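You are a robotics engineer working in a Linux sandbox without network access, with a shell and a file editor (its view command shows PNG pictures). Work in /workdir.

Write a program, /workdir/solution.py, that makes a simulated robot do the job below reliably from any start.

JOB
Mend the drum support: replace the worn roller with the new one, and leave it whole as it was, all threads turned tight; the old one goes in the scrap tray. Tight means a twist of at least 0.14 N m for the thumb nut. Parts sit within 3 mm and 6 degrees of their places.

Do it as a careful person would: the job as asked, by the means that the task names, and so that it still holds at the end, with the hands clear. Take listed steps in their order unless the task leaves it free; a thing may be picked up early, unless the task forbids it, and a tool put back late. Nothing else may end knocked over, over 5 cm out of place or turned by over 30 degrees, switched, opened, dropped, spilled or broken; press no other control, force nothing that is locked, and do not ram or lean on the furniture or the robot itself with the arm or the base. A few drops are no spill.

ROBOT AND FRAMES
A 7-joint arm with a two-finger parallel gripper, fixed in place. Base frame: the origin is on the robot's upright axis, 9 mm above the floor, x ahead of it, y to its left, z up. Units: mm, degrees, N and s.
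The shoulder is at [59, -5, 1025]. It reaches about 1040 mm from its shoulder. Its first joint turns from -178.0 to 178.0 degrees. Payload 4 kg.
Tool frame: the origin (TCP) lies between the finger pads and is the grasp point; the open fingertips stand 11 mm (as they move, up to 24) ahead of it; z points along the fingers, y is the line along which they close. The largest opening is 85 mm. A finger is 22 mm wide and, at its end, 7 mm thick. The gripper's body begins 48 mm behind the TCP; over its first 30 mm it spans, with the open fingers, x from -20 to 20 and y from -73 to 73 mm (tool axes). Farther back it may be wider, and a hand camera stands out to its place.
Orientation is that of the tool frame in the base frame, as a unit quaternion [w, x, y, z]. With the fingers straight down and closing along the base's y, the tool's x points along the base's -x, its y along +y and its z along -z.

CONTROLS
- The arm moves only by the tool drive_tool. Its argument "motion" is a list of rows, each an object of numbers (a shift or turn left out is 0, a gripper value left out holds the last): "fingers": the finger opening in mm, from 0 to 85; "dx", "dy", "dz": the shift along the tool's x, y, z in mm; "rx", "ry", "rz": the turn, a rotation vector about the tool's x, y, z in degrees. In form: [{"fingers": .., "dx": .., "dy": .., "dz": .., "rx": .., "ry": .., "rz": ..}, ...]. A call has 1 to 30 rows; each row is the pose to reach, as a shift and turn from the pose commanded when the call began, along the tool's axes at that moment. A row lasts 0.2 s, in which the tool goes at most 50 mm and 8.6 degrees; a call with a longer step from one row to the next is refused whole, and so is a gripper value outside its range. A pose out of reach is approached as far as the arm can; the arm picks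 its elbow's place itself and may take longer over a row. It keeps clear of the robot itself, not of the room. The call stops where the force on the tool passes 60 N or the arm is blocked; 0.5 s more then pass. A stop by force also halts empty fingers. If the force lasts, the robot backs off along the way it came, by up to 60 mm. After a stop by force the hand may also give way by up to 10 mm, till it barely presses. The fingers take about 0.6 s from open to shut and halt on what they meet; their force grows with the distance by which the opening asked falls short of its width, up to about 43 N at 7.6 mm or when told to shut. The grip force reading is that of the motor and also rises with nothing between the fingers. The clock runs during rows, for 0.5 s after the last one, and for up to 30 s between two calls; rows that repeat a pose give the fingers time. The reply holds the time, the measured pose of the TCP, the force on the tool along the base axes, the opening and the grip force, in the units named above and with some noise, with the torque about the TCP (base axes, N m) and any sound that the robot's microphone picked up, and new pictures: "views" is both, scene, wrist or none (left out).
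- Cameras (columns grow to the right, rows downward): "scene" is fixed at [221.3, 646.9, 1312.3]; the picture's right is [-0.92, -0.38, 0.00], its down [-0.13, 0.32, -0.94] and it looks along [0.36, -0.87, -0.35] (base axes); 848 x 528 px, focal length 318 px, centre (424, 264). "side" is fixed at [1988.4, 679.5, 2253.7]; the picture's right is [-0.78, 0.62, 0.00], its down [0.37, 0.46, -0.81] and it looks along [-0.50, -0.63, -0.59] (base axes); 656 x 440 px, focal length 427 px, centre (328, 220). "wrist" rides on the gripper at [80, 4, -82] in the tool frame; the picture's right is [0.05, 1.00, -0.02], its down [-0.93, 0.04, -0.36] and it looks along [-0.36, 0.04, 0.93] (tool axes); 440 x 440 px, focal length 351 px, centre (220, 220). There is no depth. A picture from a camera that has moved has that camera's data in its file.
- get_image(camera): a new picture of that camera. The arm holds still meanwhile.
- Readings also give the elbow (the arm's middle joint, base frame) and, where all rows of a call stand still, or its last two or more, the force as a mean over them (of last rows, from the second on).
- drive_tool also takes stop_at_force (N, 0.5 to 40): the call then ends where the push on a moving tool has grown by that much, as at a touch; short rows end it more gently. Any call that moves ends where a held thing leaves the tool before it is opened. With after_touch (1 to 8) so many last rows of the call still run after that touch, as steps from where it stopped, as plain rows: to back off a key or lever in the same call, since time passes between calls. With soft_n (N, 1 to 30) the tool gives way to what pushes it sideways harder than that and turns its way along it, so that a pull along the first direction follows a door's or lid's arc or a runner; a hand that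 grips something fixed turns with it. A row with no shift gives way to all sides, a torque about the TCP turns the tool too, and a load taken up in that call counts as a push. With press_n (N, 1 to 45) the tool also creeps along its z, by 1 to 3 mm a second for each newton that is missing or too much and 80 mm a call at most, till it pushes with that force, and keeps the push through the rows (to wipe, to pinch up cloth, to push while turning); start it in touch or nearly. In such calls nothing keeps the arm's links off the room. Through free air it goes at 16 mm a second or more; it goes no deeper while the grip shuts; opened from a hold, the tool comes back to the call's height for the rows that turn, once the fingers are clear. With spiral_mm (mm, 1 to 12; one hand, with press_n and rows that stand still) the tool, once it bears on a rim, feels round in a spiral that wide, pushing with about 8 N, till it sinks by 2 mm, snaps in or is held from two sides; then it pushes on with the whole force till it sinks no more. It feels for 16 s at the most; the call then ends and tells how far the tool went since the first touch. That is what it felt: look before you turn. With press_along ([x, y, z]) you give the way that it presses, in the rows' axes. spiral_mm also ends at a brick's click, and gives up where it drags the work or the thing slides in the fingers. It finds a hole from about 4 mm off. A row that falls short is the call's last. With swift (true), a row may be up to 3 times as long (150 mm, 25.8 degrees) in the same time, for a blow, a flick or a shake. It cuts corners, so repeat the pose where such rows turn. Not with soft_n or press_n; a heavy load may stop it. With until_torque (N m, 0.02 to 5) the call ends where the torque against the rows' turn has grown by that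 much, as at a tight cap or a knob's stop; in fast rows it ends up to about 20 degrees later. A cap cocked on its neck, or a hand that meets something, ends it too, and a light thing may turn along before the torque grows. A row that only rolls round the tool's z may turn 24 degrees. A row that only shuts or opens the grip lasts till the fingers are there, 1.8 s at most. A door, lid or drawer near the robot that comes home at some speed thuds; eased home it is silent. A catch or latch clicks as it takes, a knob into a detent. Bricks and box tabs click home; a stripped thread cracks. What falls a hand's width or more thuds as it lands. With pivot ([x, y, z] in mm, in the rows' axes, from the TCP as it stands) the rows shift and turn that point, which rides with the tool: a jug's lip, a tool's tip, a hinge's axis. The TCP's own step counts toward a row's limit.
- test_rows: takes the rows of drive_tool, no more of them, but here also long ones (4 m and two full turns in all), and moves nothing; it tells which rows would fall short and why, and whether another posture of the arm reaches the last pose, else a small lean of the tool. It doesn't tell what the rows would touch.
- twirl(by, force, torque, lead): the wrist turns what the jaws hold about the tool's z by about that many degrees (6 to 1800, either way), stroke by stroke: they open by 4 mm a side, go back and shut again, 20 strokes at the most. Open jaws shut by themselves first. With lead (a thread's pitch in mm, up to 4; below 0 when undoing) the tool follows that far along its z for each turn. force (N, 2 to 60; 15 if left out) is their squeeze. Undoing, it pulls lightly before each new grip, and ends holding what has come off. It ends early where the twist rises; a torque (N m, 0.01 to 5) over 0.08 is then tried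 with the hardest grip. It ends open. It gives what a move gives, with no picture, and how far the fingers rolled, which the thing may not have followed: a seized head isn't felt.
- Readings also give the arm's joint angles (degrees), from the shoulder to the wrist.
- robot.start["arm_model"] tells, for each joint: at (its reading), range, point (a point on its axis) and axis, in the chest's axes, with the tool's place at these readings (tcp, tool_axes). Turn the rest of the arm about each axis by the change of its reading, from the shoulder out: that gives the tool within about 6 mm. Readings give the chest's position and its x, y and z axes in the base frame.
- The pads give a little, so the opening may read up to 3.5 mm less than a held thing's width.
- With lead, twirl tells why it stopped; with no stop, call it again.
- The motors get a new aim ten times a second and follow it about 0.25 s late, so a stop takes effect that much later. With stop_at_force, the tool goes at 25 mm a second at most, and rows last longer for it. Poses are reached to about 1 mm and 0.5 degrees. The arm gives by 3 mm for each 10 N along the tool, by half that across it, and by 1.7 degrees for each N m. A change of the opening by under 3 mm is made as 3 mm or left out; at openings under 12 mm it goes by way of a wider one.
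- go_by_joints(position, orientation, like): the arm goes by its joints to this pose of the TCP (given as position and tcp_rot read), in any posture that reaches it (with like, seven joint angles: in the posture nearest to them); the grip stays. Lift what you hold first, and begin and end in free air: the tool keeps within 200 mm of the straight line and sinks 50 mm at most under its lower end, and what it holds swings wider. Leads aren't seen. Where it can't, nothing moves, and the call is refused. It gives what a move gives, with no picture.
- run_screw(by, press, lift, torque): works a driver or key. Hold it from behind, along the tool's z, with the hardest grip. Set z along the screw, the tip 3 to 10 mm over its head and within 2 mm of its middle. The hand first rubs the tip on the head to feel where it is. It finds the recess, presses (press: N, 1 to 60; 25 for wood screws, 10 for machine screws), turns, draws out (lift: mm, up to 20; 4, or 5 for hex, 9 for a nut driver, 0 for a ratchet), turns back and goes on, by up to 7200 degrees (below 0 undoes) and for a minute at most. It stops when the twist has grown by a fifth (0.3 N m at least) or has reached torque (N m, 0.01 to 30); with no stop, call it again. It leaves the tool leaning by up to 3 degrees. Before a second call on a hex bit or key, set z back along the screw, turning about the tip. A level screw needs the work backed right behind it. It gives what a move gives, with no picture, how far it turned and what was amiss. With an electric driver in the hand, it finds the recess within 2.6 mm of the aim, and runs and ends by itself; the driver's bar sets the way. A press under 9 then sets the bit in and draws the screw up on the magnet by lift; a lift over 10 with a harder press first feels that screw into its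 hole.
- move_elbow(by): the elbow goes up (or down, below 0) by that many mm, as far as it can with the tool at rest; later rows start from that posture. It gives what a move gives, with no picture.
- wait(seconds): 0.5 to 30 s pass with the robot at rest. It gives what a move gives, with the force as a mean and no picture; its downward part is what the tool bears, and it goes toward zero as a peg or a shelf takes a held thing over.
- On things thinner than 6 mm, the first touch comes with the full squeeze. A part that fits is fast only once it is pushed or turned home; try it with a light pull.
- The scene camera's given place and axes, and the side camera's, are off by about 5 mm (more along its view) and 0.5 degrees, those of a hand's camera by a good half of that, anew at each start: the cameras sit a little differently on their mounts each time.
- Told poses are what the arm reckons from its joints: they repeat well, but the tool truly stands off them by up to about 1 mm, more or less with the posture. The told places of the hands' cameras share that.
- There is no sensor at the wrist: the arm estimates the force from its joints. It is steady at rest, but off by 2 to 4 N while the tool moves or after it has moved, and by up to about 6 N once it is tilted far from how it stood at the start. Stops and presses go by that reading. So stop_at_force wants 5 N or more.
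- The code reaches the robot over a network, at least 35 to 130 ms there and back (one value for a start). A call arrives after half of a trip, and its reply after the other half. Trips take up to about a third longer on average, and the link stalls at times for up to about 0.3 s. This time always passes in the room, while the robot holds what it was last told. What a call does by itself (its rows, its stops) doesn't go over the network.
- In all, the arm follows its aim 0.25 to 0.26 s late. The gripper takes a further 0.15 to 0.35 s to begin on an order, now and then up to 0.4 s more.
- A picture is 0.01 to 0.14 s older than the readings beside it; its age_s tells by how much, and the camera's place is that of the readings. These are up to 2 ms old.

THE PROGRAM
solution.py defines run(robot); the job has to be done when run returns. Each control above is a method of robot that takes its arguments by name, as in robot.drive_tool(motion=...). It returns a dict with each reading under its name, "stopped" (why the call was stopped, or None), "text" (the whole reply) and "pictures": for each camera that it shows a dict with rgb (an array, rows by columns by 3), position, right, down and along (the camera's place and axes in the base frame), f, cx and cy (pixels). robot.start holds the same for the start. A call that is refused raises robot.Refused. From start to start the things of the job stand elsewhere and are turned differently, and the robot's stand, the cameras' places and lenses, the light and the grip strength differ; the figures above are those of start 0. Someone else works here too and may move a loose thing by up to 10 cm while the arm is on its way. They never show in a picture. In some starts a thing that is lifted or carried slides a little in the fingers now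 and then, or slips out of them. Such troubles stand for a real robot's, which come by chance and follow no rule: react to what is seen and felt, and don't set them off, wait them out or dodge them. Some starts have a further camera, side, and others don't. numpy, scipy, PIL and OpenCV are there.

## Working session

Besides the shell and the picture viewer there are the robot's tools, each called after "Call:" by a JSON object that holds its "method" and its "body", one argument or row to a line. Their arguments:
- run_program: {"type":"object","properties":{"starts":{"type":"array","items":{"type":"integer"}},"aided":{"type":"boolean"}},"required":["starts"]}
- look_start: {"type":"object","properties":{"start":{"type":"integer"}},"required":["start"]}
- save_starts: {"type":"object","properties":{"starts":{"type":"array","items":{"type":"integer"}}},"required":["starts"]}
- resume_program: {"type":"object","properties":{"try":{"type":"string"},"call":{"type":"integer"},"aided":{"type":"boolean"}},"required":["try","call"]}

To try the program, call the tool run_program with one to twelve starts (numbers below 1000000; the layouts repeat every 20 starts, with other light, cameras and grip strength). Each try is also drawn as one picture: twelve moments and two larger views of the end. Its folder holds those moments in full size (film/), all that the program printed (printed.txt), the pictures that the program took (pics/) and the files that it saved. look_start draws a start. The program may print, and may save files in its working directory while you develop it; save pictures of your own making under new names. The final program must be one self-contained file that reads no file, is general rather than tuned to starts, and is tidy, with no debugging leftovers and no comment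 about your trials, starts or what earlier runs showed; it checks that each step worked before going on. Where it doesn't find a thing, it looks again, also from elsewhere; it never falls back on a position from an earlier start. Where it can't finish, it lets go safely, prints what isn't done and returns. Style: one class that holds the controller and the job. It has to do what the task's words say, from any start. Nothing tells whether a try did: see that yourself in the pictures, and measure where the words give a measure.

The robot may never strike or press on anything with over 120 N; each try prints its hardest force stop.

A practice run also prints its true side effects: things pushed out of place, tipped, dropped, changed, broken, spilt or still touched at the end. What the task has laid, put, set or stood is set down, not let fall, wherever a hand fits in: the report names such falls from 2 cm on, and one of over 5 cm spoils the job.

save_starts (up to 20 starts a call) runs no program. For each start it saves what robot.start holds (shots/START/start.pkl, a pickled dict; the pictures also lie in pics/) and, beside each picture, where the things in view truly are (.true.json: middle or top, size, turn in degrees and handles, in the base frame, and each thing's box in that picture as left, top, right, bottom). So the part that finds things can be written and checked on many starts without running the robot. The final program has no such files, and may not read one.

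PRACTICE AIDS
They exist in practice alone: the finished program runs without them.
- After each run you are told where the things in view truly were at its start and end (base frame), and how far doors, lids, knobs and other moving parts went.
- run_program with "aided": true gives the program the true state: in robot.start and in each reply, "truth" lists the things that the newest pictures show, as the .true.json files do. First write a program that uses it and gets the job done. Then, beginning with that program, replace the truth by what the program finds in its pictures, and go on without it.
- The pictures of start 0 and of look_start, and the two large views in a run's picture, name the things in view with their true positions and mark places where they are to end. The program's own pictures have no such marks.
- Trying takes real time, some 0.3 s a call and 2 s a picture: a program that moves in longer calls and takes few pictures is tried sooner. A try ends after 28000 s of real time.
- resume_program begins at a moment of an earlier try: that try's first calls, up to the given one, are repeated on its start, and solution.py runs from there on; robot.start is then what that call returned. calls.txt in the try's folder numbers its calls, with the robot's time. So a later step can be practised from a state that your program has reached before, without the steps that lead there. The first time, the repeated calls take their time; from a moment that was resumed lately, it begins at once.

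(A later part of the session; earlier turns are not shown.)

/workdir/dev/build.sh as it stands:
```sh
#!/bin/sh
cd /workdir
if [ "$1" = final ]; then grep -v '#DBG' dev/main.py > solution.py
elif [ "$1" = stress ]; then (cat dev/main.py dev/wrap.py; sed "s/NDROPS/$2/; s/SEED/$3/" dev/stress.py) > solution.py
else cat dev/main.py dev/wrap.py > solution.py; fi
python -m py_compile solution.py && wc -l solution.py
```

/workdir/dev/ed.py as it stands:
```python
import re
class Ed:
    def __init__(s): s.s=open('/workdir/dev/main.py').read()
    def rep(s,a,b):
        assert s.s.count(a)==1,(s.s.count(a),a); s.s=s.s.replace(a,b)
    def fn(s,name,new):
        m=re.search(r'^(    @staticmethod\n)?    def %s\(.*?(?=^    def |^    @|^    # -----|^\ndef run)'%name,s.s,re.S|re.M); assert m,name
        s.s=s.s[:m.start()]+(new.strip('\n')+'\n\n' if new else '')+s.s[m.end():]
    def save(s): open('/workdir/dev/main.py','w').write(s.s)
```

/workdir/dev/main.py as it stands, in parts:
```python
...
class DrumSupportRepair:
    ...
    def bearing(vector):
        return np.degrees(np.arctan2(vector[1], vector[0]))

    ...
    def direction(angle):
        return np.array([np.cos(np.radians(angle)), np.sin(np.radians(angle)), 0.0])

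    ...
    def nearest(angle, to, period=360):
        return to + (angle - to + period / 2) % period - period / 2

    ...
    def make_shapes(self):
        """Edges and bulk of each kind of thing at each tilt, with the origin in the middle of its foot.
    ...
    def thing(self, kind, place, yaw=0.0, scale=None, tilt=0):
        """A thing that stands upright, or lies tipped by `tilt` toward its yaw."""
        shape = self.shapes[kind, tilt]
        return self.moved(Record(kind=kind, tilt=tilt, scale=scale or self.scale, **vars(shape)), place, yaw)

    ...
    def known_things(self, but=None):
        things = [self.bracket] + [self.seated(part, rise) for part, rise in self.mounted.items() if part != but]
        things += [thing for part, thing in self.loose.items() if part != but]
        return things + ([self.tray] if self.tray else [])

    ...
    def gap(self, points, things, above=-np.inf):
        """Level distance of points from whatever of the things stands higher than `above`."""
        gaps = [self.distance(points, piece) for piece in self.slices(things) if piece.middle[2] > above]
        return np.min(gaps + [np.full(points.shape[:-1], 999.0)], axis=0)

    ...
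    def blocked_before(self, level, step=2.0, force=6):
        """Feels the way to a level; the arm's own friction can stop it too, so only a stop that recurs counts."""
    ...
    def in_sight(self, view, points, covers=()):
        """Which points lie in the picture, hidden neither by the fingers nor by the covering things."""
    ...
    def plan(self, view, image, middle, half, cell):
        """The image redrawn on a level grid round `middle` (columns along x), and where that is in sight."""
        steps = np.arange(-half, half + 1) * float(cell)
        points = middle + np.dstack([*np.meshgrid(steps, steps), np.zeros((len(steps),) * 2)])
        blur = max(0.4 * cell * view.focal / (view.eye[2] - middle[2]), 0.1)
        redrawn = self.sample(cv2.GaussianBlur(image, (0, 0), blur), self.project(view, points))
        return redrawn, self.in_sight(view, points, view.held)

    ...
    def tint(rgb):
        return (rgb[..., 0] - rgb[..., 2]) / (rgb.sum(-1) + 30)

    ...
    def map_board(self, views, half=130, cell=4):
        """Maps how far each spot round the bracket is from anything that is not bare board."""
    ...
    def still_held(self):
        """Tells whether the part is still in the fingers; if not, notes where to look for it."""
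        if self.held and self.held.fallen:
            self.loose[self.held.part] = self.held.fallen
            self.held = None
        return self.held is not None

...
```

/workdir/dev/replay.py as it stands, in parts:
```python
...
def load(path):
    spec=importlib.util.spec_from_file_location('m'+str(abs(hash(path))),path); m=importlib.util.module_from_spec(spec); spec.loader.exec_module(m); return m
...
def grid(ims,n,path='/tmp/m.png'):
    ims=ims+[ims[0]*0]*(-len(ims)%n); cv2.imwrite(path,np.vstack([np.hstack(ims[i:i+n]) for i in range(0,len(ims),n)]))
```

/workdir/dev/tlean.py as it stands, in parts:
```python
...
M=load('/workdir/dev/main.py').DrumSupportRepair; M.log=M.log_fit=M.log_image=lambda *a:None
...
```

```bash
cd /workdir && cat > dev/tboard.py <<'E'
import sys,glob; sys.path.insert(0,'/workdir/dev')
from tlean import *
from types import SimpleNamespace as R
def get(s):
    d=pickle.load(open(f'/workdir/dev/boards/{s}.pkl','rb')); k=M.__new__(M); k.shapes=k.make_shapes()
    k.bias=d['bias']; k.scale=d['scale']; k.bracket=k.thing('plate',d['place'],d['yaw']); k.mounted=d['mounted']; k.loose={}; k.tray=None; k.held=None
    vs=[R(**{**v,'rgb':v['rgb'].astype(np.float32)}) for v in d['views']]
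    for v in vs:
        if not hasattr(v,'held'): v.held=[]
    return k,vs,d['truth']
ALL=sorted(int(os.path.basename(p)[:-4]) for p in glob.glob('/workdir/dev/boards/*.pkl'))
E
cat > /tmp/a.py <<'E'
import sys; sys.path.insert(0,'/workdir/dev')
from tboard import *
print(ALL)
ims=[]
for s in (201,7):
    k,vs,t=get(s); print(list(t))
    for v in vs:
        rgb,seen=k.plan(v,v.rgb,k.bracket.place,130,4)
        ims.append((rgb*seen[...,None]).clip(0,255).astype(np.uint8)[...,::-1].copy())
grid(ims,4)
E
python /tmp/a.py
```

```text
[0, 1, 2, 4, 5, 6, 7, 8, 9, 10, 11, 12, 13, 14, 15, 16, 17, 18, 19, 20, 21, 22, 23, 24, 25, 26, 27, 28, 29, 30, 31, 32, 33, 34, 35, 36, 37, 38, 39, 40, 41, 42, 43, 44, 45, 46, 47, 48, 49, 50, 51, 52, 53, 54, 55, 56, 57, 58, 59, 60, 61, 62, 63, 64, 65, 66, 67, 68, 69, 70, 201, 908, 1514, 1615, 1817]
['roller bracket', 'new roller', 'spacer', 'keeper bar', 'thumb nut', 'worn roller', 'scrap', 'dryer roller parts board', 'scrap tray', 'drum support leaflet', 'detergent drawer leaflet']
['roller bracket', 'new roller', 'spacer', 'keeper bar', 'thumb nut', 'worn roller', 'scrap', 'dryer roller parts board', 'drum support leaflet', 'scrap tray', 'detergent drawer leaflet']
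```

View /tmp/m.png

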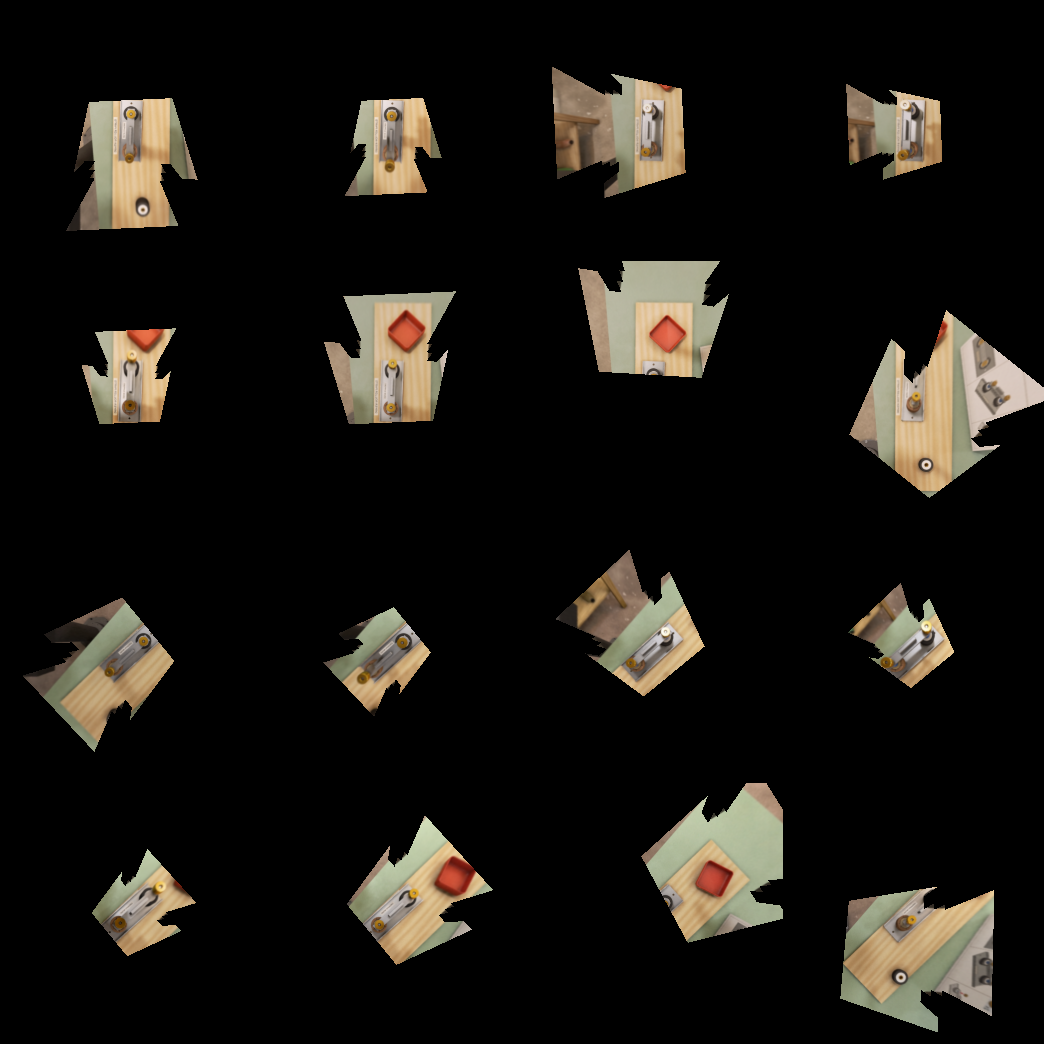

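```bash
cd /workdir && cat > /tmp/a.py <<'E'
import sys; sys.path.insert(0,'/workdir/dev')
from tboard import *
np.set_printoptions(precision=3,suppress=True,linewidth=200)
for s in (201,7,18,0):
    k,vs,t=get(s); half,cell=130,4
    middle=k.bracket.place; steps=np.arange(-half,half+1)*4.
    points=middle+np.dstack([*np.meshgrid(steps,steps),np.zeros((261,261))])
    beside=np.abs(k.gap(points,[k.bracket])-25)<15
    o=[]
    for v in vs:
        rgb,seen=k.plan(v,v.rgb,middle,130,4)
        n=(beside&seen).sum()
        if n>50:
            u=np.median(rgb[beside&seen],axis=0); o.append('%d:%d t%.3f y%.3f'%(n,u.sum(),k.tint(u),(u[1]-u[2])/u.sum()))
    print(s,' | '.join(o))
print(t['dryer roller parts board'])
E
python /tmp/a.py
```

```text
201 1209:552 t0.141 y0.087 | 1218:540 t0.141 y0.088 | 1508:513 t0.133 y0.083 | 1250:485 t0.134 y0.078 | 1221:550 t0.136 y0.086 | 1216:513 t0.135 y0.085 | 503:550 t0.134 y0.083 | 1310:541 t0.138 y0.085
7 1209:432 t0.133 y0.090 | 1237:451 t0.117 y0.091 | 1539:504 t0.140 y0.086 | 1106:481 t0.103 y0.076 | 1226:468 t0.113 y0.091 | 1212:498 t0.128 y0.087 | 516:514 t0.132 y0.083 | 1108:483 t0.141 y0.085
18 1220:519 t0.121 y0.093 | 1248:490 t0.125 y0.098 | 1512:465 t0.128 y0.096 | 1263:382 t0.152 y0.107 | 1257:510 t0.135 y0.100 | 1239:513 t0.129 y0.098 | 578:489 t0.115 y0.092 | 1203:511 t0.122 y0.093
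0 1332:424 t0.100 y0.093 | 1317:437 t0.103 y0.093 | 1556:459 t0.101 y0.088 | 1177:407 t0.093 y0.086 | 1307:407 t0.118 y0.095 | 1321:413 t0.105 y0.089 | 678:490 t0.102 y0.091 | 950:455 t0.103 y0.094
{'name': 'dryer roller parts board', 'centre': [565.0, 190.0, 730.0], 'size': [704.0, 219.0, 9.0], 'yaw': -52.0, 'tilt': 0, 'foot_top_z': [726.0, 734.0]}
```

```bash
cd /workdir && cat > /tmp/a.py <<'E'
import sys; sys.path.insert(0,'/workdir/dev')
from tboard import *
ims=[]
for s in (201,7,18):
    k,vs,t=get(s); half,cell=130,4
    middle=k.bracket.place; steps=np.arange(-half,half+1)*4.
    points=middle+np.dstack([*np.meshgrid(steps,steps),np.zeros((261,261))])
    beside=np.abs(k.gap(points,[k.bracket])-25)<15
    W=np.zeros((261,261));S=W.copy(); acc=np.zeros((261,261,3))
    for v in vs:
        rgb,seen=k.plan(v,v.rgb,middle,130,4)
        usual=np.median(rgb[beside&seen],axis=0)
        yellow = (rgb[..., 1] - rgb[..., 2]) / (rgb.sum(2) + 1) > 0.5 * (usual[1] - usual[2]) / usual.sum()
        w= seen & yellow & (k.tint(rgb) > 0.65 * k.tint(usual)) & (rgb.sum(2) > 0.6 * usual.sum())
        W+=w;S+=seen; acc+=rgb*seen[...,None]
    ims.append((acc/np.maximum(S,1)[...,None]).clip(0,255).astype(np.uint8)[...,::-1].copy())
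    ims.append(np.dstack([beside*120,(W>0)*255,W/np.maximum(S,1)*255]).astype(np.uint8))
    k.map_board(vs); ims.append(np.dstack([(k.board.room>0)*255]*3).astype(np.uint8))
ims=[cv2.resize(i,None,fx=1.3,fy=1.3) for i in ims]
grid(ims,3)
E
python /tmp/a.py
```

```text
(no output)
```

View /tmp/m.png

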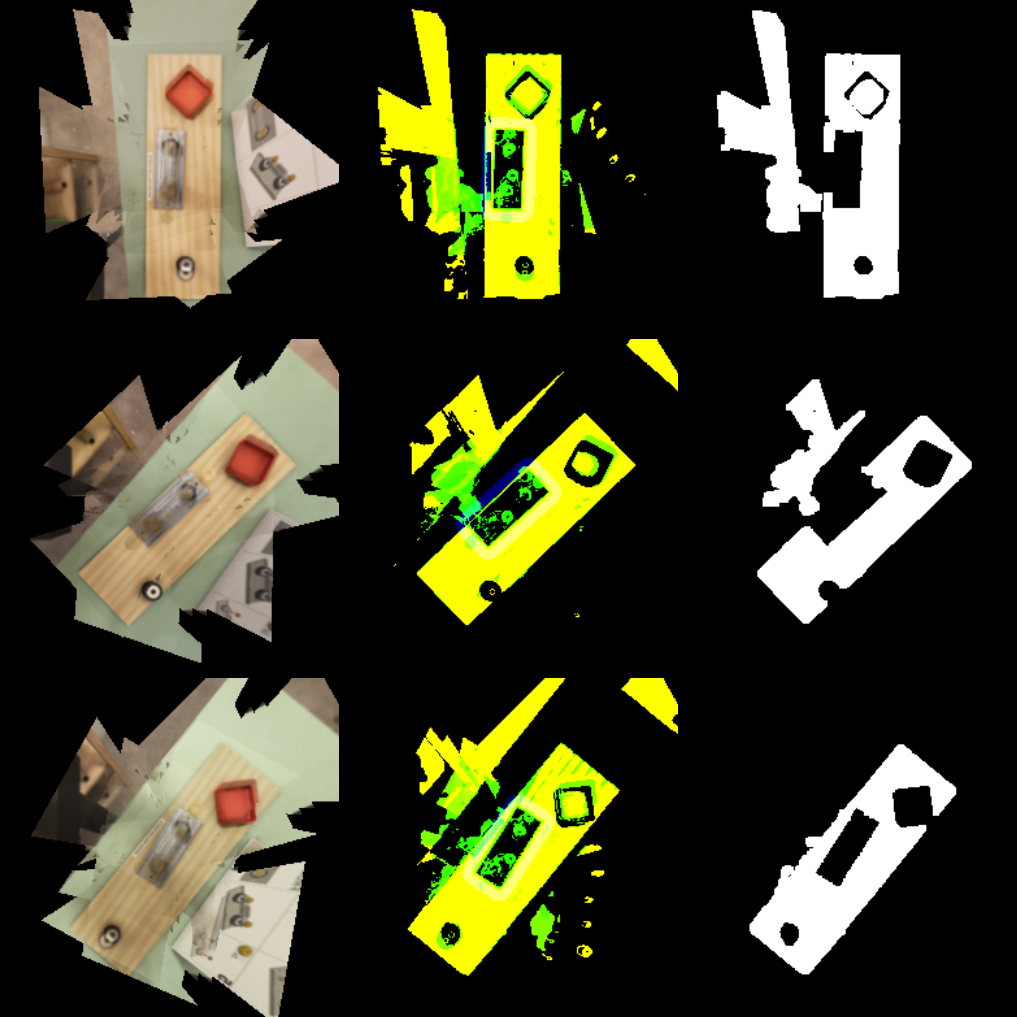

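```bash
cd /workdir && cp dev/main.py dev/main_v19.py && cat > dev/evalboard.py <<'E'
import sys; sys.path.insert(0,'/workdir/dev')
from tboard import *
rows=[];ims=[]
for s in ALL:
    k,vs,t=get(s); b=t.get('dryer roller parts board')
    if not b: continue
    k.map_board(vs); B=k.board
    d=k.direction(b['yaw']); n=k.direction(k.nearest(b['yaw']+90,k.bearing(b['centre']),180)); q=B.points-b['centre']
    out=np.maximum(np.abs(q@d)-b['size'][0]/2,np.abs(q@n)-b['size'][1]/2)
    rows.append((s,out[B.room>0].max(),out[B.room>12].max(),(B.room>0).sum()/(out<0).sum(),(B.room>25).sum()/(out<0).sum(),k.nearest(k.bearing(B.outward)-k.bearing(n),0),B.far_edge-np.dot(b['centre'],n)-b['size'][1]/2))
    im=np.dstack([(out<0)*110,(B.room>0)*255,(B.room>0)*255]).astype(np.uint8)
    im=cv2.warpAffine(im,cv2.getRotationMatrix2D((130,130),b['yaw'],1),(261,261))[75:185].copy(); cv2.putText(im,str(s),(2,12),0,0.4,(0,255,0)); ims.append(cv2.resize(im,None,fx=.7,fy=.7,interpolation=cv2.INTER_AREA))
r=np.array(rows); np.set_printoptions(precision=2,suppress=True,linewidth=200)
for i,nm in enumerate(['out0','out12','cover','cover25','angle','far'],1):
    o=np.argsort(r[:,i]); print(nm,'min',[(int(r[j,0]),round(float(r[j,i]),2)) for j in o[:3]],'med',np.median(r[:,i]).round(2),'max',[(int(r[j,0]),round(float(r[j,i]),2)) for j in o[-4:]])
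grid(ims,6)
E
python dev/evalboard.py; cat > /tmp/e.py <<'E'
import sys; sys.path.insert(0,'/workdir/dev')
from ed import Ed
e=Ed()
e.fn('map_board','''    def map_board(self, views, half=130, cell=4):
        """Maps how far each spot round the bracket is from anything that most views do not show as bare board."""
        middle, votes = self.bracket.place.copy(), np.zeros((2 * half + 1,) * 2)
        steps = np.arange(-half, half + 1) * float(cell)
        points = middle + np.dstack([*np.meshgrid(steps, steps), np.zeros(votes.shape)])
        beside = np.abs(self.gap(points, [self.bracket]) - 25) < 15
        for view in views:
            rgb, seen = self.plan(view, view.rgb, middle, half, cell)
            seen &= self.in_sight(view, points, self.known_things()[1:])
            if (beside & seen).sum() > 50:
                usual = np.median(rgb[beside & seen], axis=0)
                yellow = (rgb[..., 1] - rgb[..., 2]) / (rgb.sum(2) + 1) > 0.5 * (usual[1] - usual[2]) / usual.sum()
                wood = yellow & (self.tint(rgb) > 0.65 * self.tint(usual)) & (rgb.sum(2) > 0.6 * usual.sum())
                votes += seen * np.where(wood, 1, -1)
        opened = cv2.morphologyEx((votes > 0).astype(np.uint8), cv2.MORPH_OPEN, np.ones((5, 5)))
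        if not opened[beside].any():
            raise RuntimeError('the board was not found')
        _, labels = cv2.connectedComponents(opened)
        bare = (labels == np.bincount(labels[beside & (labels > 0)]).argmax()).astype(np.uint8)
        _, (width, length), angle = cv2.minAreaRect(cv2.findNonZero(bare))
        outward = self.direction(self.nearest(angle + 90 * (width > length), self.bearing(middle), 180))
        self.board = Record(points=points, cell=cell, room=cell * cv2.distanceTransform(bare, cv2.DIST_L2, 5),
                            outward=outward, far_edge=(points[bare > 0] @ outward).max())
        self.log(' board', cell * width, cell * length, self.bearing(outward) - 90, self.board.far_edge - middle @ outward)  #DBG
        self.log_image('board', np.minimum(self.board.room * 3 + bare * 60, 255))  #DBG
''')
e.save()
E
python /tmp/e.py; time python dev/evalboard.py
```

```text
out0 min [(38, 1.09), (24, 1.23), (25, 1.3)] med 2.77 max [(12, 8.85), (18, 37.63), (7, 309.58), (201, 332.15)]
out12 min [(25, -10.68), (5, -10.35), (38, -10.16)] med -8.73 max [(19, -3.68), (18, 26.38), (7, 297.27), (201, 320.01)]
cover min [(19, 0.59), (29, 0.62), (64, 0.68)] med 0.77 max [(62, 0.83), (54, 0.84), (7, 1.05), (201, 1.32)]
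cover25 min [(45, 0.18), (29, 0.22), (66, 0.23)] med 0.35 max [(54, 0.42), (62, 0.42), (7, 0.48), (201, 0.59)]
angle min [(50, -1.0), (61, -1.0), (7, -0.61)] med 0.03 max [(39, 0.45), (47, 0.69), (32, 1.16), (19, 1.19)]
far min [(47, -2.91), (19, -2.72), (39, -1.57)] med 1.89 max [(18, 6.23), (12, 7.47), (7, 7.47), (61, 7.84)]
out0 min [(38, -0.06), (59, 0.03), (57, 0.1)] med 2.03 max [(67, 4.67), (201, 5.38), (18, 6.82), (19, 7.0)]
out12 min [(25, -11.71), (38, -11.31), (45, -11.24)] med -9.48 max [(201, -6.83), (67, -6.64), (19, -4.77), (18, -4.43)]
cover min [(57, 0.39), (68, 0.51), (29, 0.51)] med 0.69 max [(70, 0.73), (21, 0.73), (54, 0.74), (1817, 0.74)]
cover25 min [(45, 0.13), (25, 0.16), (57, 0.18)] med 0.29 max [(7, 0.36), (48, 0.36), (28, 0.36), (27, 0.37)]
angle min [(50, -1.0), (201, -0.61), (10, -0.56)] med 0.06 max [(47, 0.64), (32, 0.73), (18, 0.94), (19, 1.01)]
far min [(19, -5.47), (47, -3.81), (7, -2.35)] med 0.77 max [(40, 3.83), (10, 3.99), (67, 4.33), (201, 4.77)]
real	0m45.071s
user	0m45.090s
sys	0m0.144s
```

View /tmp/m.png

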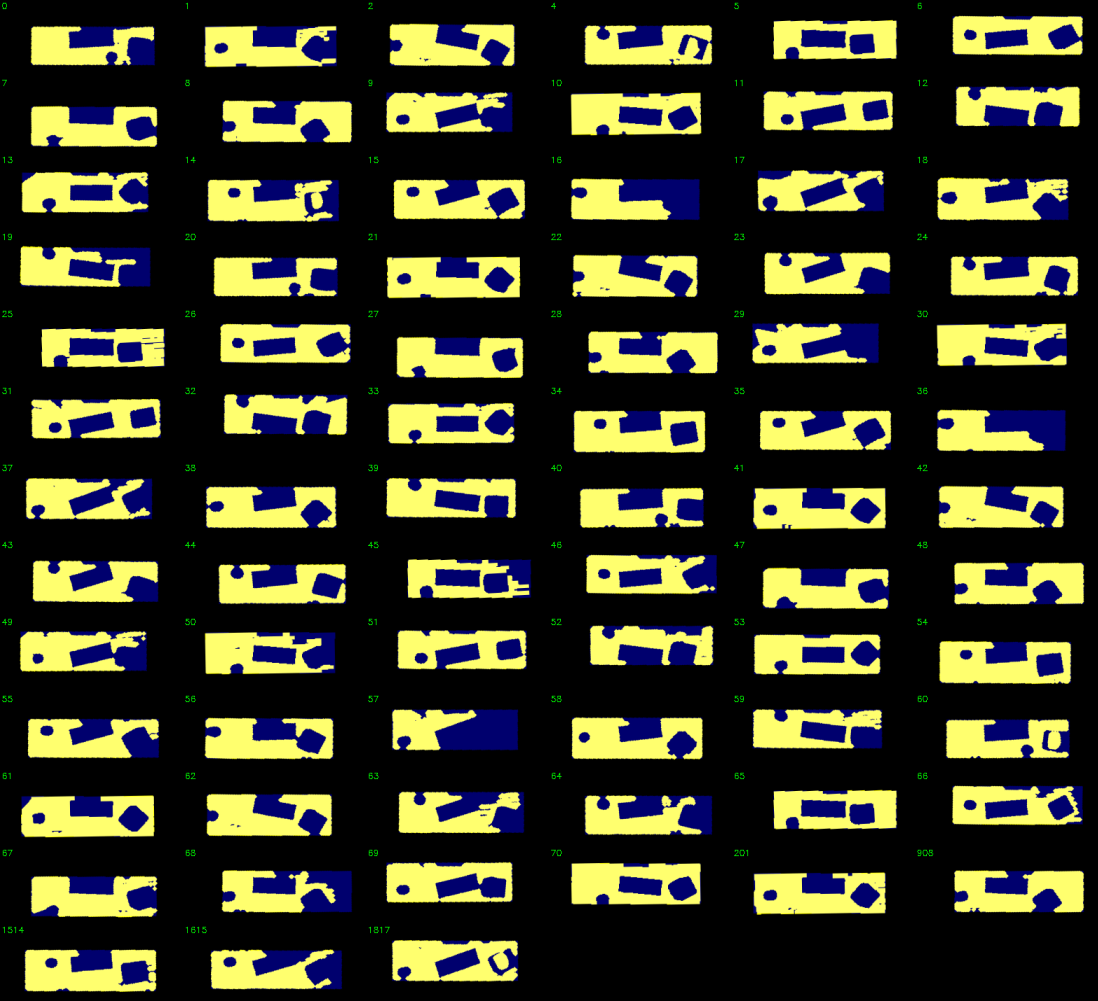

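```bash
cd /workdir && cat > /tmp/e.py <<'E'
import sys; sys.path.insert(0,'/workdir/dev')
from ed import Ed
e=Ed()
e.rep('''np.where(wood, 1, -1)
        opened = cv2.morphologyEx((votes > 0).astype(np.uint8), cv2.MORPH_OPEN, np.ones((5, 5)))
        if not opened[beside].any():
            raise RuntimeError('the board was not found')
        _, labels = cv2.connectedComponents(opened)
        bare = (labels == np.bincount(labels[beside & (labels > 0)]).argmax()).astype(np.uint8)
''','''np.where(wood, 1, -0.9)
        _, labels = cv2.connectedComponents(cv2.morphologyEx(np.uint8(votes > 0), cv2.MORPH_OPEN, np.ones((5, 5))))
        adjoining = np.flatnonzero(np.bincount(labels[beside & (labels > 0)]) > 0.03 * beside.sum())
        bare = np.isin(labels, adjoining).astype(np.uint8)
        if not bare.any():
            raise RuntimeError('the board was not found')
''')
e.save()
E
python /tmp/e.py; python dev/evalboard.py
```

```text
out0 min [(38, 0.09), (59, 0.31), (24, 0.98)] med 2.38 max [(1615, 7.21), (19, 7.6), (32, 8.6), (18, 9.2)]
out12 min [(38, -11.16), (59, -10.96), (25, -10.85)] med -9.11 max [(32, -5.64), (18, -4.43), (1615, -4.06), (19, -3.68)]
cover min [(19, 0.54), (45, 0.56), (29, 0.59)] med 0.72 max [(18, 0.76), (54, 0.78), (1817, 0.79), (27, 0.79)]
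cover25 min [(45, 0.13), (29, 0.2), (66, 0.22)] med 0.31 max [(28, 0.38), (7, 0.38), (62, 0.39), (27, 0.4)]
angle min [(10, -0.62), (201, -0.57), (65, -0.55)] med 0.03 max [(47, 0.66), (43, 0.71), (32, 1.16), (19, 1.19)]
far min [(47, -3.39), (19, -2.72), (39, -1.94)] med 1.49 max [(10, 4.47), (201, 4.81), (12, 4.84), (67, 5.95)]
```

View /tmp/m.png

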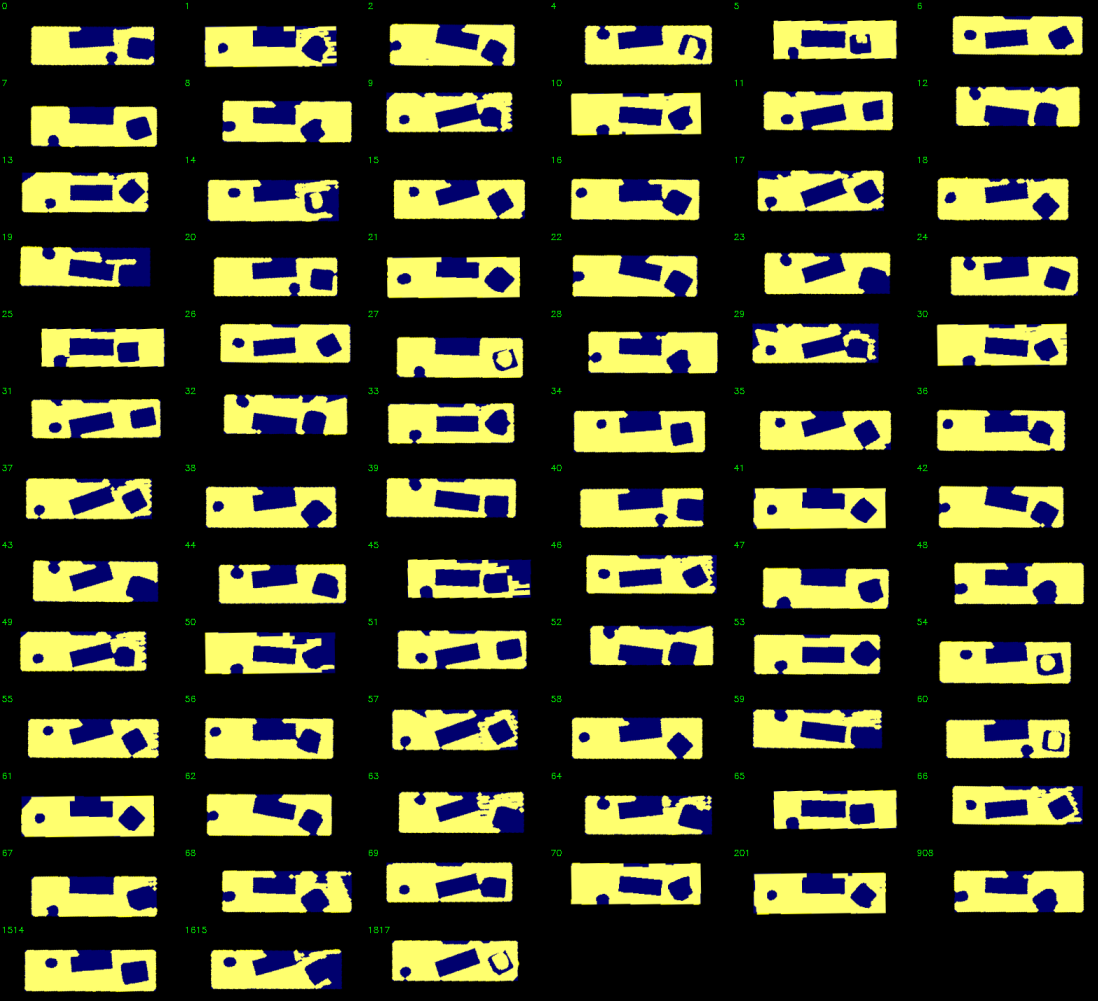

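```bash
cd /workdir && cat > /tmp/a.py <<'E'
import sys; sys.path.insert(0,'/workdir/dev')
from tboard import *
np.set_printoptions(precision=2,suppress=True,linewidth=200)
R_=[]
for s in ALL:
    k,vs,t=get(s); b=t['dryer roller parts board']
    middle=k.bracket.place; steps=np.arange(-130,131)*4.
    points=middle+np.dstack([*np.meshgrid(steps,steps),np.zeros((261,261))])
    g=k.gap(points,[k.bracket]); beside=np.abs(g-25)<15
    d=k.direction(b['yaw']); n=k.direction(b['yaw']+90); q=points-b['centre']
    out=np.maximum(np.abs(q@d)-b['size'][0]/2,np.abs(q@n)-b['size'][1]/2)
    table=(out>12)&(out<40); wood=(out<-8)&(g>15)
    if 'scrap tray' in t: wood&=np.linalg.norm((points-t['scrap tray']['centre'])[...,:2],axis=2)>95
    T=[];W=[];U=[]
    for v in vs:
        rgb,seen=k.plan(v,v.rgb,middle,130,4); seen&=k.in_sight(v,points,k.known_things()[1:])
        if (beside&seen).sum()<50: continue
        u=np.median(rgb[beside&seen],axis=0); S=rgb.sum(2)+1
        f=np.dstack([k.tint(rgb)/k.tint(u),100*((rgb[...,0]-rgb[...,1])/S-(u[0]-u[1])/u.sum())])
        ok=seen&(S>0.6*u.sum()); T.append(f[ok&table]);W.append(f[ok&wood]);U.append([k.tint(u),(u[0]-u[1])/u.sum()])
    T=np.vstack(T);W=np.vstack(W)
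    R_.append([s,*np.percentile(T[:,0],[50,90]),*np.percentile(W[:,0],[10]),*np.percentile(T[:,1],[50,90]),*np.percentile(W[:,1],[10]),*np.median(U,0),*np.min(U,0)])
R_=np.array(R_)
print('start | tint: table50 table90 wood10 | red: table50 table90 wood10 | usual tint, red; min')
print(R_[np.argsort(R_[:,1])[[0,1,2,37,-6,-5,-4,-3,-2,-1]]]); print(R_.min(0)); print(R_.max(0))
E
python /tmp/a.py
```

```text
start | tint: table50 table90 wood10 | red: table50 table90 wood10 | usual tint, red; min
[[  60.     -0.18   -0.07    0.82   -6.67   -6.29   -1.22    0.08    0.02    0.07    0.01]
 [  38.     -0.16   -0.11    0.84   -6.05   -5.58   -0.79    0.09    0.03    0.09    0.03]
 [  55.     -0.07   -0.01    0.85   -5.95   -5.37   -0.54    0.08    0.04    0.07    0.04]
 [  69.      0.25    0.29    0.79   -9.19   -8.64   -1.97    0.15    0.07    0.14    0.07]
 [  54.      0.41    0.45    0.91   -6.73   -6.16   -0.71    0.14    0.07    0.14    0.07]
 [  61.      0.42    0.51    0.91   -7.04   -6.47   -0.97    0.16    0.05    0.16    0.05]
 [  50.      0.42    0.46    0.67   -6.15   -5.09   -3.26    0.15    0.05    0.14    0.04]
 [1615.      0.44    0.52    0.7    -5.62   -4.23   -2.99    0.15    0.06    0.14    0.05]
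 [  62.      0.44    0.49    0.91   -7.35   -6.36   -1.35    0.19    0.08    0.19    0.08]
 [  67.      0.46    0.54    0.79   -7.46   -6.47   -2.      0.15    0.08    0.14    0.07]]
[  0.    -0.18  -0.11   0.51 -10.33  -9.85  -4.02   0.08   0.     0.07  -0.  ]
[1817.      0.46    0.61    0.96   -4.08   -2.36   -0.54    0.2     0.1     0.19    0.09]
```

```bash
cd /workdir && cat > /tmp/e.py <<'E'
import sys; sys.path.insert(0,'/workdir/dev')
from ed import Ed
e=Ed()
e.rep("(self.tint(rgb) > 0.65 * self.tint(usual))","(self.tint(rgb) > self.tint(usual) - 0.048)")
e.rep('''        """Lowers the held part at a place till it bears, and lets go; not so if it bears too high."""''','''        """Lowers the held part at a place, and lets go only if it comes to bear at about that height."""''')
e.rep('''        if not self.blocked_before(level + 8, step=5):
            self.blocked_before(level - 14, step=1.2, force=5)
''','''        bears = self.blocked_before(level + 8, step=5) or self.blocked_before(level - 14, step=1.2, force=5)
''')
e.rep("        if not self.still_held() or self.place[2] > level + 14:\n","        if not self.still_held() or not bears or self.place[2] > level + 14:\n")
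e.save()
E
python /tmp/e.py; python dev/evalboard.py; awk 'length>120 && !/#DBG/' dev/main.py; sh dev/build.sh
```

```text
out0 min [(59, 0.31), (70, 0.4), (51, 0.79)] med 2.52 max [(64, 7.12), (19, 8.09), (32, 8.6), (18, 9.2)]
out12 min [(70, -11.6), (5, -11.25), (59, -10.96)] med -8.92 max [(32, -5.64), (1615, -5.04), (18, -3.84), (19, -3.18)]
cover min [(45, 0.53), (29, 0.55), (19, 0.55)] med 0.72 max [(18, 0.77), (54, 0.78), (14, 0.78), (27, 0.79)]
cover25 min [(45, 0.13), (5, 0.19), (29, 0.19)] med 0.33 max [(62, 0.38), (8, 0.38), (7, 0.38), (27, 0.4)]
angle min [(50, -1.0), (10, -0.61), (201, -0.57)] med 0.06 max [(47, 0.64), (43, 0.66), (19, 1.05), (32, 1.23)]
far min [(47, -3.33), (32, -2.08), (39, -1.94)] med 1.59 max [(12, 4.84), (67, 6.28), (64, 7.12), (18, 8.08)]
1467 solution.py
```

Call:
{"method": "run_program", "body": {
  "starts": [201,7,18,45,19,29,71,72],
  "aided": true
}}

```text
start 201: the program ran to its end; ended at 939 s after 570 calls; force stops 0; side effects: none; picture: runs/029_start201/film.png
truly, at the start (base frame, mm): roller bracket middle [404.0, -317.0, 771.0], turned -88.0 degrees; new roller middle [450.0, -24.0, 745.0], turned -166.0 degrees; spacer middle [401.0, -249.0, 781.0], turned -88.0 degrees; new roller middle [407.0, -384.0, 762.0], turned -88.0 degrees; spacer middle [407.0, -384.0, 781.0], turned -88.0 degrees; keeper bar middle [404.0, -317.0, 797.0], turned -88.0 degrees; thumb nut middle [401.0, -249.0, 804.0], turned 24.0 degrees; thumb nut middle [407.0, -384.0, 801.0], turned -88.0 degrees; worn roller middle [401.0, -249.0, 762.0], turned -88.0 degrees; scrap top [460.0, -540.0, 738.0], turned -47.0 degrees; dryer roller parts board middle [447.0, -294.0, 730.0], turned -89.0 degrees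; scrap tray middle [460.0, -540.0, 748.0], turned -47.0 degrees
truly, at the end (base frame, mm): roller bracket middle [404.0, -316.0, 771.0], turned -88.0 degrees; new roller middle [402.0, -249.0, 762.0], turned -74.0 degrees; new roller middle [407.0, -383.0, 762.0], turned -88.0 degrees; keeper bar middle [403.0, -315.0, 797.0], turned -88.0 degrees; thumb nut middle [402.0, -249.0, 801.0], turned -81.0 degrees; thumb nut middle [407.0, -383.0, 801.0], turned -2.0 degrees; worn roller middle [460.0, -540.0, 749.0], turned -137.0 degrees; scrap top [461.0, -540.0, 738.0], turned -47.0 degrees; scrap tray middle [461.0, -540.0, 748.0], turned -47.0 degrees; dryer roller parts board middle [448.0, -294.0, 730.0], turned -89.0 degrees; drum support leaflet middle [716.0, -296.0, 859.0], turned -97.0 degrees
The roller is replaced, both nuts are tight and the worn roller is in the tray.

start 7: the program ran to its end; ended at 811 s after 497 calls; force stops 0; side effects: none; picture: runs/029_start7/film.png
truly, at the start (base frame, mm): roller bracket middle [546.0, 117.0, 787.0], turned -42.0 degrees; new roller middle [486.0, 366.0, 760.0], turned 31.0 degrees; spacer middle [494.0, 163.0, 797.0], turned -42.0 degrees; new roller middle [598.0, 70.0, 778.0], turned -42.0 degrees; spacer middle [598.0, 70.0, 797.0], turned -42.0 degrees; keeper bar middle [546.0, 117.0, 814.0], turned -42.0 degrees; thumb nut middle [494.0, 163.0, 820.0], turned 15.0 degrees; thumb nut middle [598.0, 70.0, 819.0], turned 55.0 degrees; worn roller middle [494.0, 163.0, 778.0], turned -42.0 degrees; scrap top [783.0, -19.0, 754.0], turned 117.0 degrees
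truly, at the end (base frame, mm): roller bracket middle [546.0, 116.0, 787.0], turned -42.0 degrees; new roller middle [494.0, 163.0, 778.0], turned -122.0 degrees; spacer middle [494.0, 163.0, 797.0], turned -25.0 degrees; new roller middle [597.0, 70.0, 778.0], turned -42.0 degrees; spacer middle [597.0, 70.0, 797.0], turned -42.0 degrees; keeper bar middle [546.0, 116.0, 814.0], turned -42.0 degrees; thumb nut middle [494.0, 163.0, 819.0], turned -84.0 degrees; thumb nut middle [598.0, 69.0, 819.0], turned -96.0 degrees; worn roller middle [782.0, -20.0, 765.0], turned -63.0 degrees; scrap top [785.0, -19.0, 754.0], turned 117.0 degrees; scrap tray middle [785.0, -19.0, 764.0], turned 117.0 degrees; dryer roller parts board middle [600.0, 150.0, 745.0], turned -44.0 degrees; drum support leaflet middle [814.0, 345.0, 874.0], turned -54.0 degrees
The new roller slipped out of the fingers.
The roller is replaced, both nuts are tight and the worn roller is in the tray.

start 18: the program ran to its end; ended at 819 s after 532 calls; force stops 0; side effects: none; picture: runs/029_start18/film.png
truly, at the start (base frame, mm): roller bracket middle [522.0, 223.0, 789.0], turned -58.0 degrees; new roller middle [346.0, 486.0, 763.0], turned -81.0 degrees; new roller middle [558.0, 166.0, 781.0], turned -58.0 degrees; keeper bar middle [522.0, 223.0, 815.0], turned -58.0 degrees; thumb nut middle [486.0, 279.0, 820.0], turned -40.0 degrees; thumb nut middle [558.0, 166.0, 819.0], turned -58.0 degrees; worn roller middle [486.0, 279.0, 781.0], turned -58.0 degrees; scrap top [715.0, 92.0, 757.0], turned 173.0 degrees
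truly, at the end (base frame, mm): roller bracket middle [522.0, 223.0, 789.0], turned -57.0 degrees; new roller middle [485.0, 279.0, 781.0], turned -18.0 degrees; new roller middle [557.0, 167.0, 781.0], turned -57.0 degrees; keeper bar middle [522.0, 224.0, 815.0], turned -57.0 degrees; thumb nut middle [485.0, 279.0, 819.0], turned -116.0 degrees; thumb nut middle [558.0, 166.0, 819.0], turned 140.0 degrees; worn roller middle [713.0, 91.0, 767.0], turned -97.0 degrees; scrap top [715.0, 92.0, 757.0], turned 173.0 degrees; scrap tray middle [715.0, 92.0, 767.0], turned 173.0 degrees; dryer roller parts board middle [539.0, 260.0, 749.0], turned -51.0 degrees; drum support leaflet middle [732.0, 418.0, 877.0], turned -54.0 degrees
The roller is replaced, both nuts are tight and the worn roller is in the tray.

start 45: the program ran to its end; ended at 958 s after 596 calls; force stops 0; side effects: none; picture: runs/029_start45/film.png
truly, at the start (base frame, mm): roller bracket middle [479.0, -133.0, 781.0], turned -85.0 degrees; new roller middle [545.0, 42.0, 754.0], turned -168.0 degrees; spacer middle [474.0, -64.0, 791.0], turned -85.0 degrees; new roller middle [485.0, -201.0, 772.0], turned -85.0 degrees; spacer middle [485.0, -201.0, 791.0], turned -85.0 degrees; keeper bar middle [479.0, -133.0, 807.0], turned -85.0 degrees; thumb nut middle [474.0, -64.0, 812.0], turned -85.0 degrees; thumb nut middle [485.0, -201.0, 812.0], turned -85.0 degrees; worn roller middle [474.0, -64.0, 772.0], turned -85.0 degrees; scrap top [517.0, -341.0, 747.0], turned -2.0 degrees; dryer roller parts board middle [488.0, -200.0, 739.0], turned -87.0 degrees; scrap tray middle [517.0, -341.0, 756.0], turned -2.0 degrees; drum support leaflet middle [761.0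, -158.0, 868.0], turned -84.0 degrees
truly, at the end (base frame, mm): roller bracket middle [480.0, -134.0, 781.0], turned -85.0 degrees; new roller middle [473.0, -65.0, 772.0], turned 63.0 degrees; spacer middle [474.0, -66.0, 791.0], turned -80.0 degrees; new roller middle [486.0, -202.0, 772.0], turned -85.0 degrees; keeper bar middle [481.0, -135.0, 807.0], turned -85.0 degrees; thumb nut middle [474.0, -65.0, 812.0], turned 171.0 degrees; thumb nut middle [486.0, -203.0, 812.0], turned 171.0 degrees; worn roller middle [517.0, -340.0, 758.0], turned -92.0 degrees; scrap top [518.0, -341.0, 747.0], turned -2.0 degrees; scrap tray middle [518.0, -341.0, 756.0], turned -2.0 degrees; dryer roller parts board middle [488.0, -200.0, 739.0], turned -87.0 degrees; drum support leaflet middle [761.0, -158.0, 868.0], turned -84.0 degrees
The spacer slipped out of the fingers.
The spacer has shifted in the fingers or would not go on; it is gripped anew.
The roller is replaced, both nuts are tight and the worn roller is in the tray.

start 19: the program ran to its end; ended at 1111 s after 634 calls; force stops 0; side effects: none; picture: runs/029_start19/film.png
truly, at the start (base frame, mm): roller bracket middle [638.0, 96.0, 773.0], turned -42.0 degrees; new roller middle [423.0, 218.0, 747.0], turned -165.0 degrees; spacer middle [587.0, 143.0, 783.0], turned -42.0 degrees; new roller middle [689.0, 50.0, 764.0], turned -42.0 degrees; keeper bar middle [638.0, 96.0, 800.0], turned -42.0 degrees; thumb nut middle [587.0, 143.0, 805.0], turned -42.0 degrees; thumb nut middle [689.0, 50.0, 806.0], turned 2.0 degrees; worn roller middle [587.0, 143.0, 764.0], turned -42.0 degrees; scrap top [789.0, -52.0, 740.0], turned -139.0 degrees; dryer roller parts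 board middle [604.0, 112.0, 732.0], turned -50.0 degrees
truly, at the end (base frame, mm): roller bracket middle [637.0, 98.0, 773.0], turned -42.0 degrees; new roller middle [586.0, 144.0, 764.0], turned -57.0 degrees; new roller middle [689.0, 52.0, 764.0], turned -42.0 degrees; keeper bar middle [638.0, 97.0, 800.0], turned -42.0 degrees; thumb nut middle [586.0, 144.0, 805.0], turned -106.0 degrees; thumb nut middle [689.0, 51.0, 805.0], turned -134.0 degrees; worn roller middle [787.0, -51.0, 751.0], turned -48.0 degrees; scrap top [788.0, -52.0, 740.0], turned -139.0 degrees; scrap tray middle [788.0, -52.0, 750.0], turned -139.0 degrees; dryer roller parts board middle [603.0, 112.0, 732.0], turned -50.0 degrees; drum support leaflet middle [798.0, 281.0, 860.0], turned -56.0 degrees
The nut slipped out of the fingers.
The nut slipped out of the fingers.
The roller is replaced, both nuts are tight and the worn roller is in the tray.

start 29: the program ran to its end; ended at 834 s after 503 calls; force stops 0; side effects: none; picture: runs/029_start29/film.png
truly, at the start (base frame, mm): roller bracket middle [583.0, 252.0, 770.0], turned -63.0 degrees; new roller middle [406.0, 493.0, 744.0], turned -169.0 degrees; new roller middle [612.0, 193.0, 761.0], turned -63.0 degrees; keeper bar middle [583.0, 252.0, 795.0], turned -63.0 degrees; thumb nut middle [553.0, 311.0, 800.0], turned 173.0 degrees; thumb nut middle [612.0, 193.0, 800.0], turned 74.0 degrees; worn roller middle [553.0, 311.0, 761.0], turned -63.0 degrees; scrap top [715.0, 110.0, 738.0], turned 136.0 degrees; scrap tray middle [715.0, 110.0, 749.0], turned 136.0 degrees
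truly, at the end (base frame, mm): roller bracket middle [584.0, 253.0, 770.0], turned -63.0 degrees; new roller middle [554.0, 312.0, 761.0], turned -142.0 degrees; new roller middle [614.0, 194.0, 761.0], turned -63.0 degrees; keeper bar middle [584.0, 254.0, 795.0], turned -63.0 degrees; thumb nut middle [555.0, 312.0, 799.0], turned -19.0 degrees; thumb nut middle [614.0, 194.0, 799.0], turned 179.0 degrees; worn roller middle [714.0, 111.0, 748.0], turned 135.0 degrees; scrap top [716.0, 111.0, 738.0], turned 136.0 degrees; scrap tray middle [716.0, 111.0, 749.0], turned 136.0 degrees; dryer roller parts board middle [539.0, 273.0, 730.0], turned -50.0 degrees; drum support leaflet middle [763.0, 425.0, 858.0], turned -48.0 degrees
The roller is replaced, both nuts are tight and the worn roller is in the tray.

start 71: the program ran to its end; ended at 807 s after 503 calls; force stops 0; side effects: none; picture: runs/029_start71/film.png
truly, at the start (base frame, mm): roller bracket middle [487.0, 302.0, 771.0], turned -58.0 degrees; new roller middle [367.0, 459.0, 745.0], turned -4.0 degrees; spacer middle [451.0, 360.0, 781.0], turned -58.0 degrees; new roller middle [524.0, 245.0, 762.0], turned -58.0 degrees; spacer middle [524.0, 245.0, 781.0], turned -58.0 degrees; keeper bar middle [487.0, 302.0, 797.0], turned -58.0 degrees; thumb nut middle [451.0, 360.0, 801.0], turned -58.0 degrees; thumb nut middle [524.0, 245.0, 803.0], turned 37.0 degrees; worn roller middle [451.0, 360.0, 762.0], turned -58.0 degrees; scrap top [656.0, 75.0, 738.0], turned 124.0 degrees; dryer roller parts board middle [485.0, 262.0, 730.0], turned -47.0 degrees; scrap tray middle [656.0, 75.0, 747.0], turned 124.0 degrees; drum support leaflet middle [683.0, 462.0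, 858.0], turned -49.0 degrees
truly, at the end (base frame, mm): roller bracket middle [490.0, 304.0, 771.0], turned -58.0 degrees; new roller middle [454.0, 361.0, 762.0], turned 13.0 degrees; spacer middle [453.0, 361.0, 781.0], turned -40.0 degrees; new roller middle [526.0, 246.0, 762.0], turned -58.0 degrees; spacer middle [526.0, 246.0, 781.0], turned -58.0 degrees; keeper bar middle [489.0, 303.0, 797.0], turned -58.0 degrees; thumb nut middle [453.0, 362.0, 801.0], turned -2.0 degrees; thumb nut middle [526.0, 246.0, 801.0], turned 158.0 degrees; worn roller middle [660.0, 78.0, 748.0], turned -56.0 degrees; scrap top [659.0, 77.0, 738.0], turned 124.0 degrees; scrap tray middle [659.0, 77.0, 747.0], turned 124.0 degrees; dryer roller parts board middle [485.0, 262.0, 730.0], turned -47.0 degrees; drum support leaflet middle [683.0, 462.0, 858.0], turned -49.0 degrees
The roller is replaced, both nuts are tight and the worn roller is in the tray.

start 72: the program ran to its end; ended at 967 s after 602 calls; force stops 0; side effects: none; picture: runs/029_start72/film.png
truly, at the start (base frame, mm): roller bracket middle [584.0, 338.0, 787.0], turned -35.0 degrees; new roller middle [375.0, 367.0, 760.0], turned -139.0 degrees; spacer middle [527.0, 377.0, 797.0], turned -35.0 degrees; new roller middle [640.0, 298.0, 778.0], turned -35.0 degrees; spacer middle [640.0, 298.0, 797.0], turned -35.0 degrees; keeper bar middle [584.0, 338.0, 814.0], turned -35.0 degrees; thumb nut middle [527.0, 377.0, 818.0], turned 59.0 degrees; thumb nut middle [640.0, 298.0, 820.0], turned 93.0 degrees; worn roller middle [527.0, 377.0, 778.0], turned -35.0 degrees; scrap top [743.0, 179.0, 754.0], turned -30.0 degrees
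truly, at the end (base frame, mm): roller bracket middle [584.0, 337.0, 787.0], turned -35.0 degrees; new roller middle [528.0, 377.0, 778.0], turned -39.0 degrees; new roller middle [641.0, 298.0, 778.0], turned -35.0 degrees; keeper bar middle [583.0, 337.0, 814.0], turned -35.0 degrees; thumb nut middle [528.0, 377.0, 818.0], turned 27.0 degrees; thumb nut middle [641.0, 298.0, 818.0], turned 121.0 degrees; worn roller middle [745.0, 181.0, 765.0], turned -30.0 degrees; scrap top [743.0, 179.0, 754.0], turned -30.0 degrees; scrap tray middle [743.0, 179.0, 764.0], turned -30.0 degrees; dryer roller parts board middle [595.0, 254.0, 745.0], turned -43.0 degrees; drum support leaflet middle [780.0, 485.0, 874.0], turned -33.0 degrees
The nut has shifted in the fingers or would not go on; it is gripped anew.
The nut has shifted in the fingers or would not go on; it is gripped anew.
The roller is replaced, both nuts are tight and the worn roller is in the tray.
```

```bash
cd /workdir && cp dev/main.py dev/main_v20.py && sh dev/build.sh final && cp solution.py dev/final_v20.py && grep -n -i -e 'self.log' -e 'DBG' -e 'truth' -e 'open(' solution.py; awk 'length>120' solution.py; python - <<'E'
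import ast
t=ast.parse(open('/workdir/solution.py').read())
for f in ast.walk(t):
    if isinstance(f,ast.FunctionDef):
        st={n.id for n in ast.walk(f) if isinstance(n,ast.Name) and isinstance(n.ctx,ast.Store)}|{a.arg for a in f.args.args}
        ld={n.id for n in ast.walk(f) if isinstance(n,ast.Name) and isinstance(n.ctx,ast.Load)}
        u=st-ld-{'_','self'}
        if u: print(f.name,u)
E
```

```text
1400 solution.py
```

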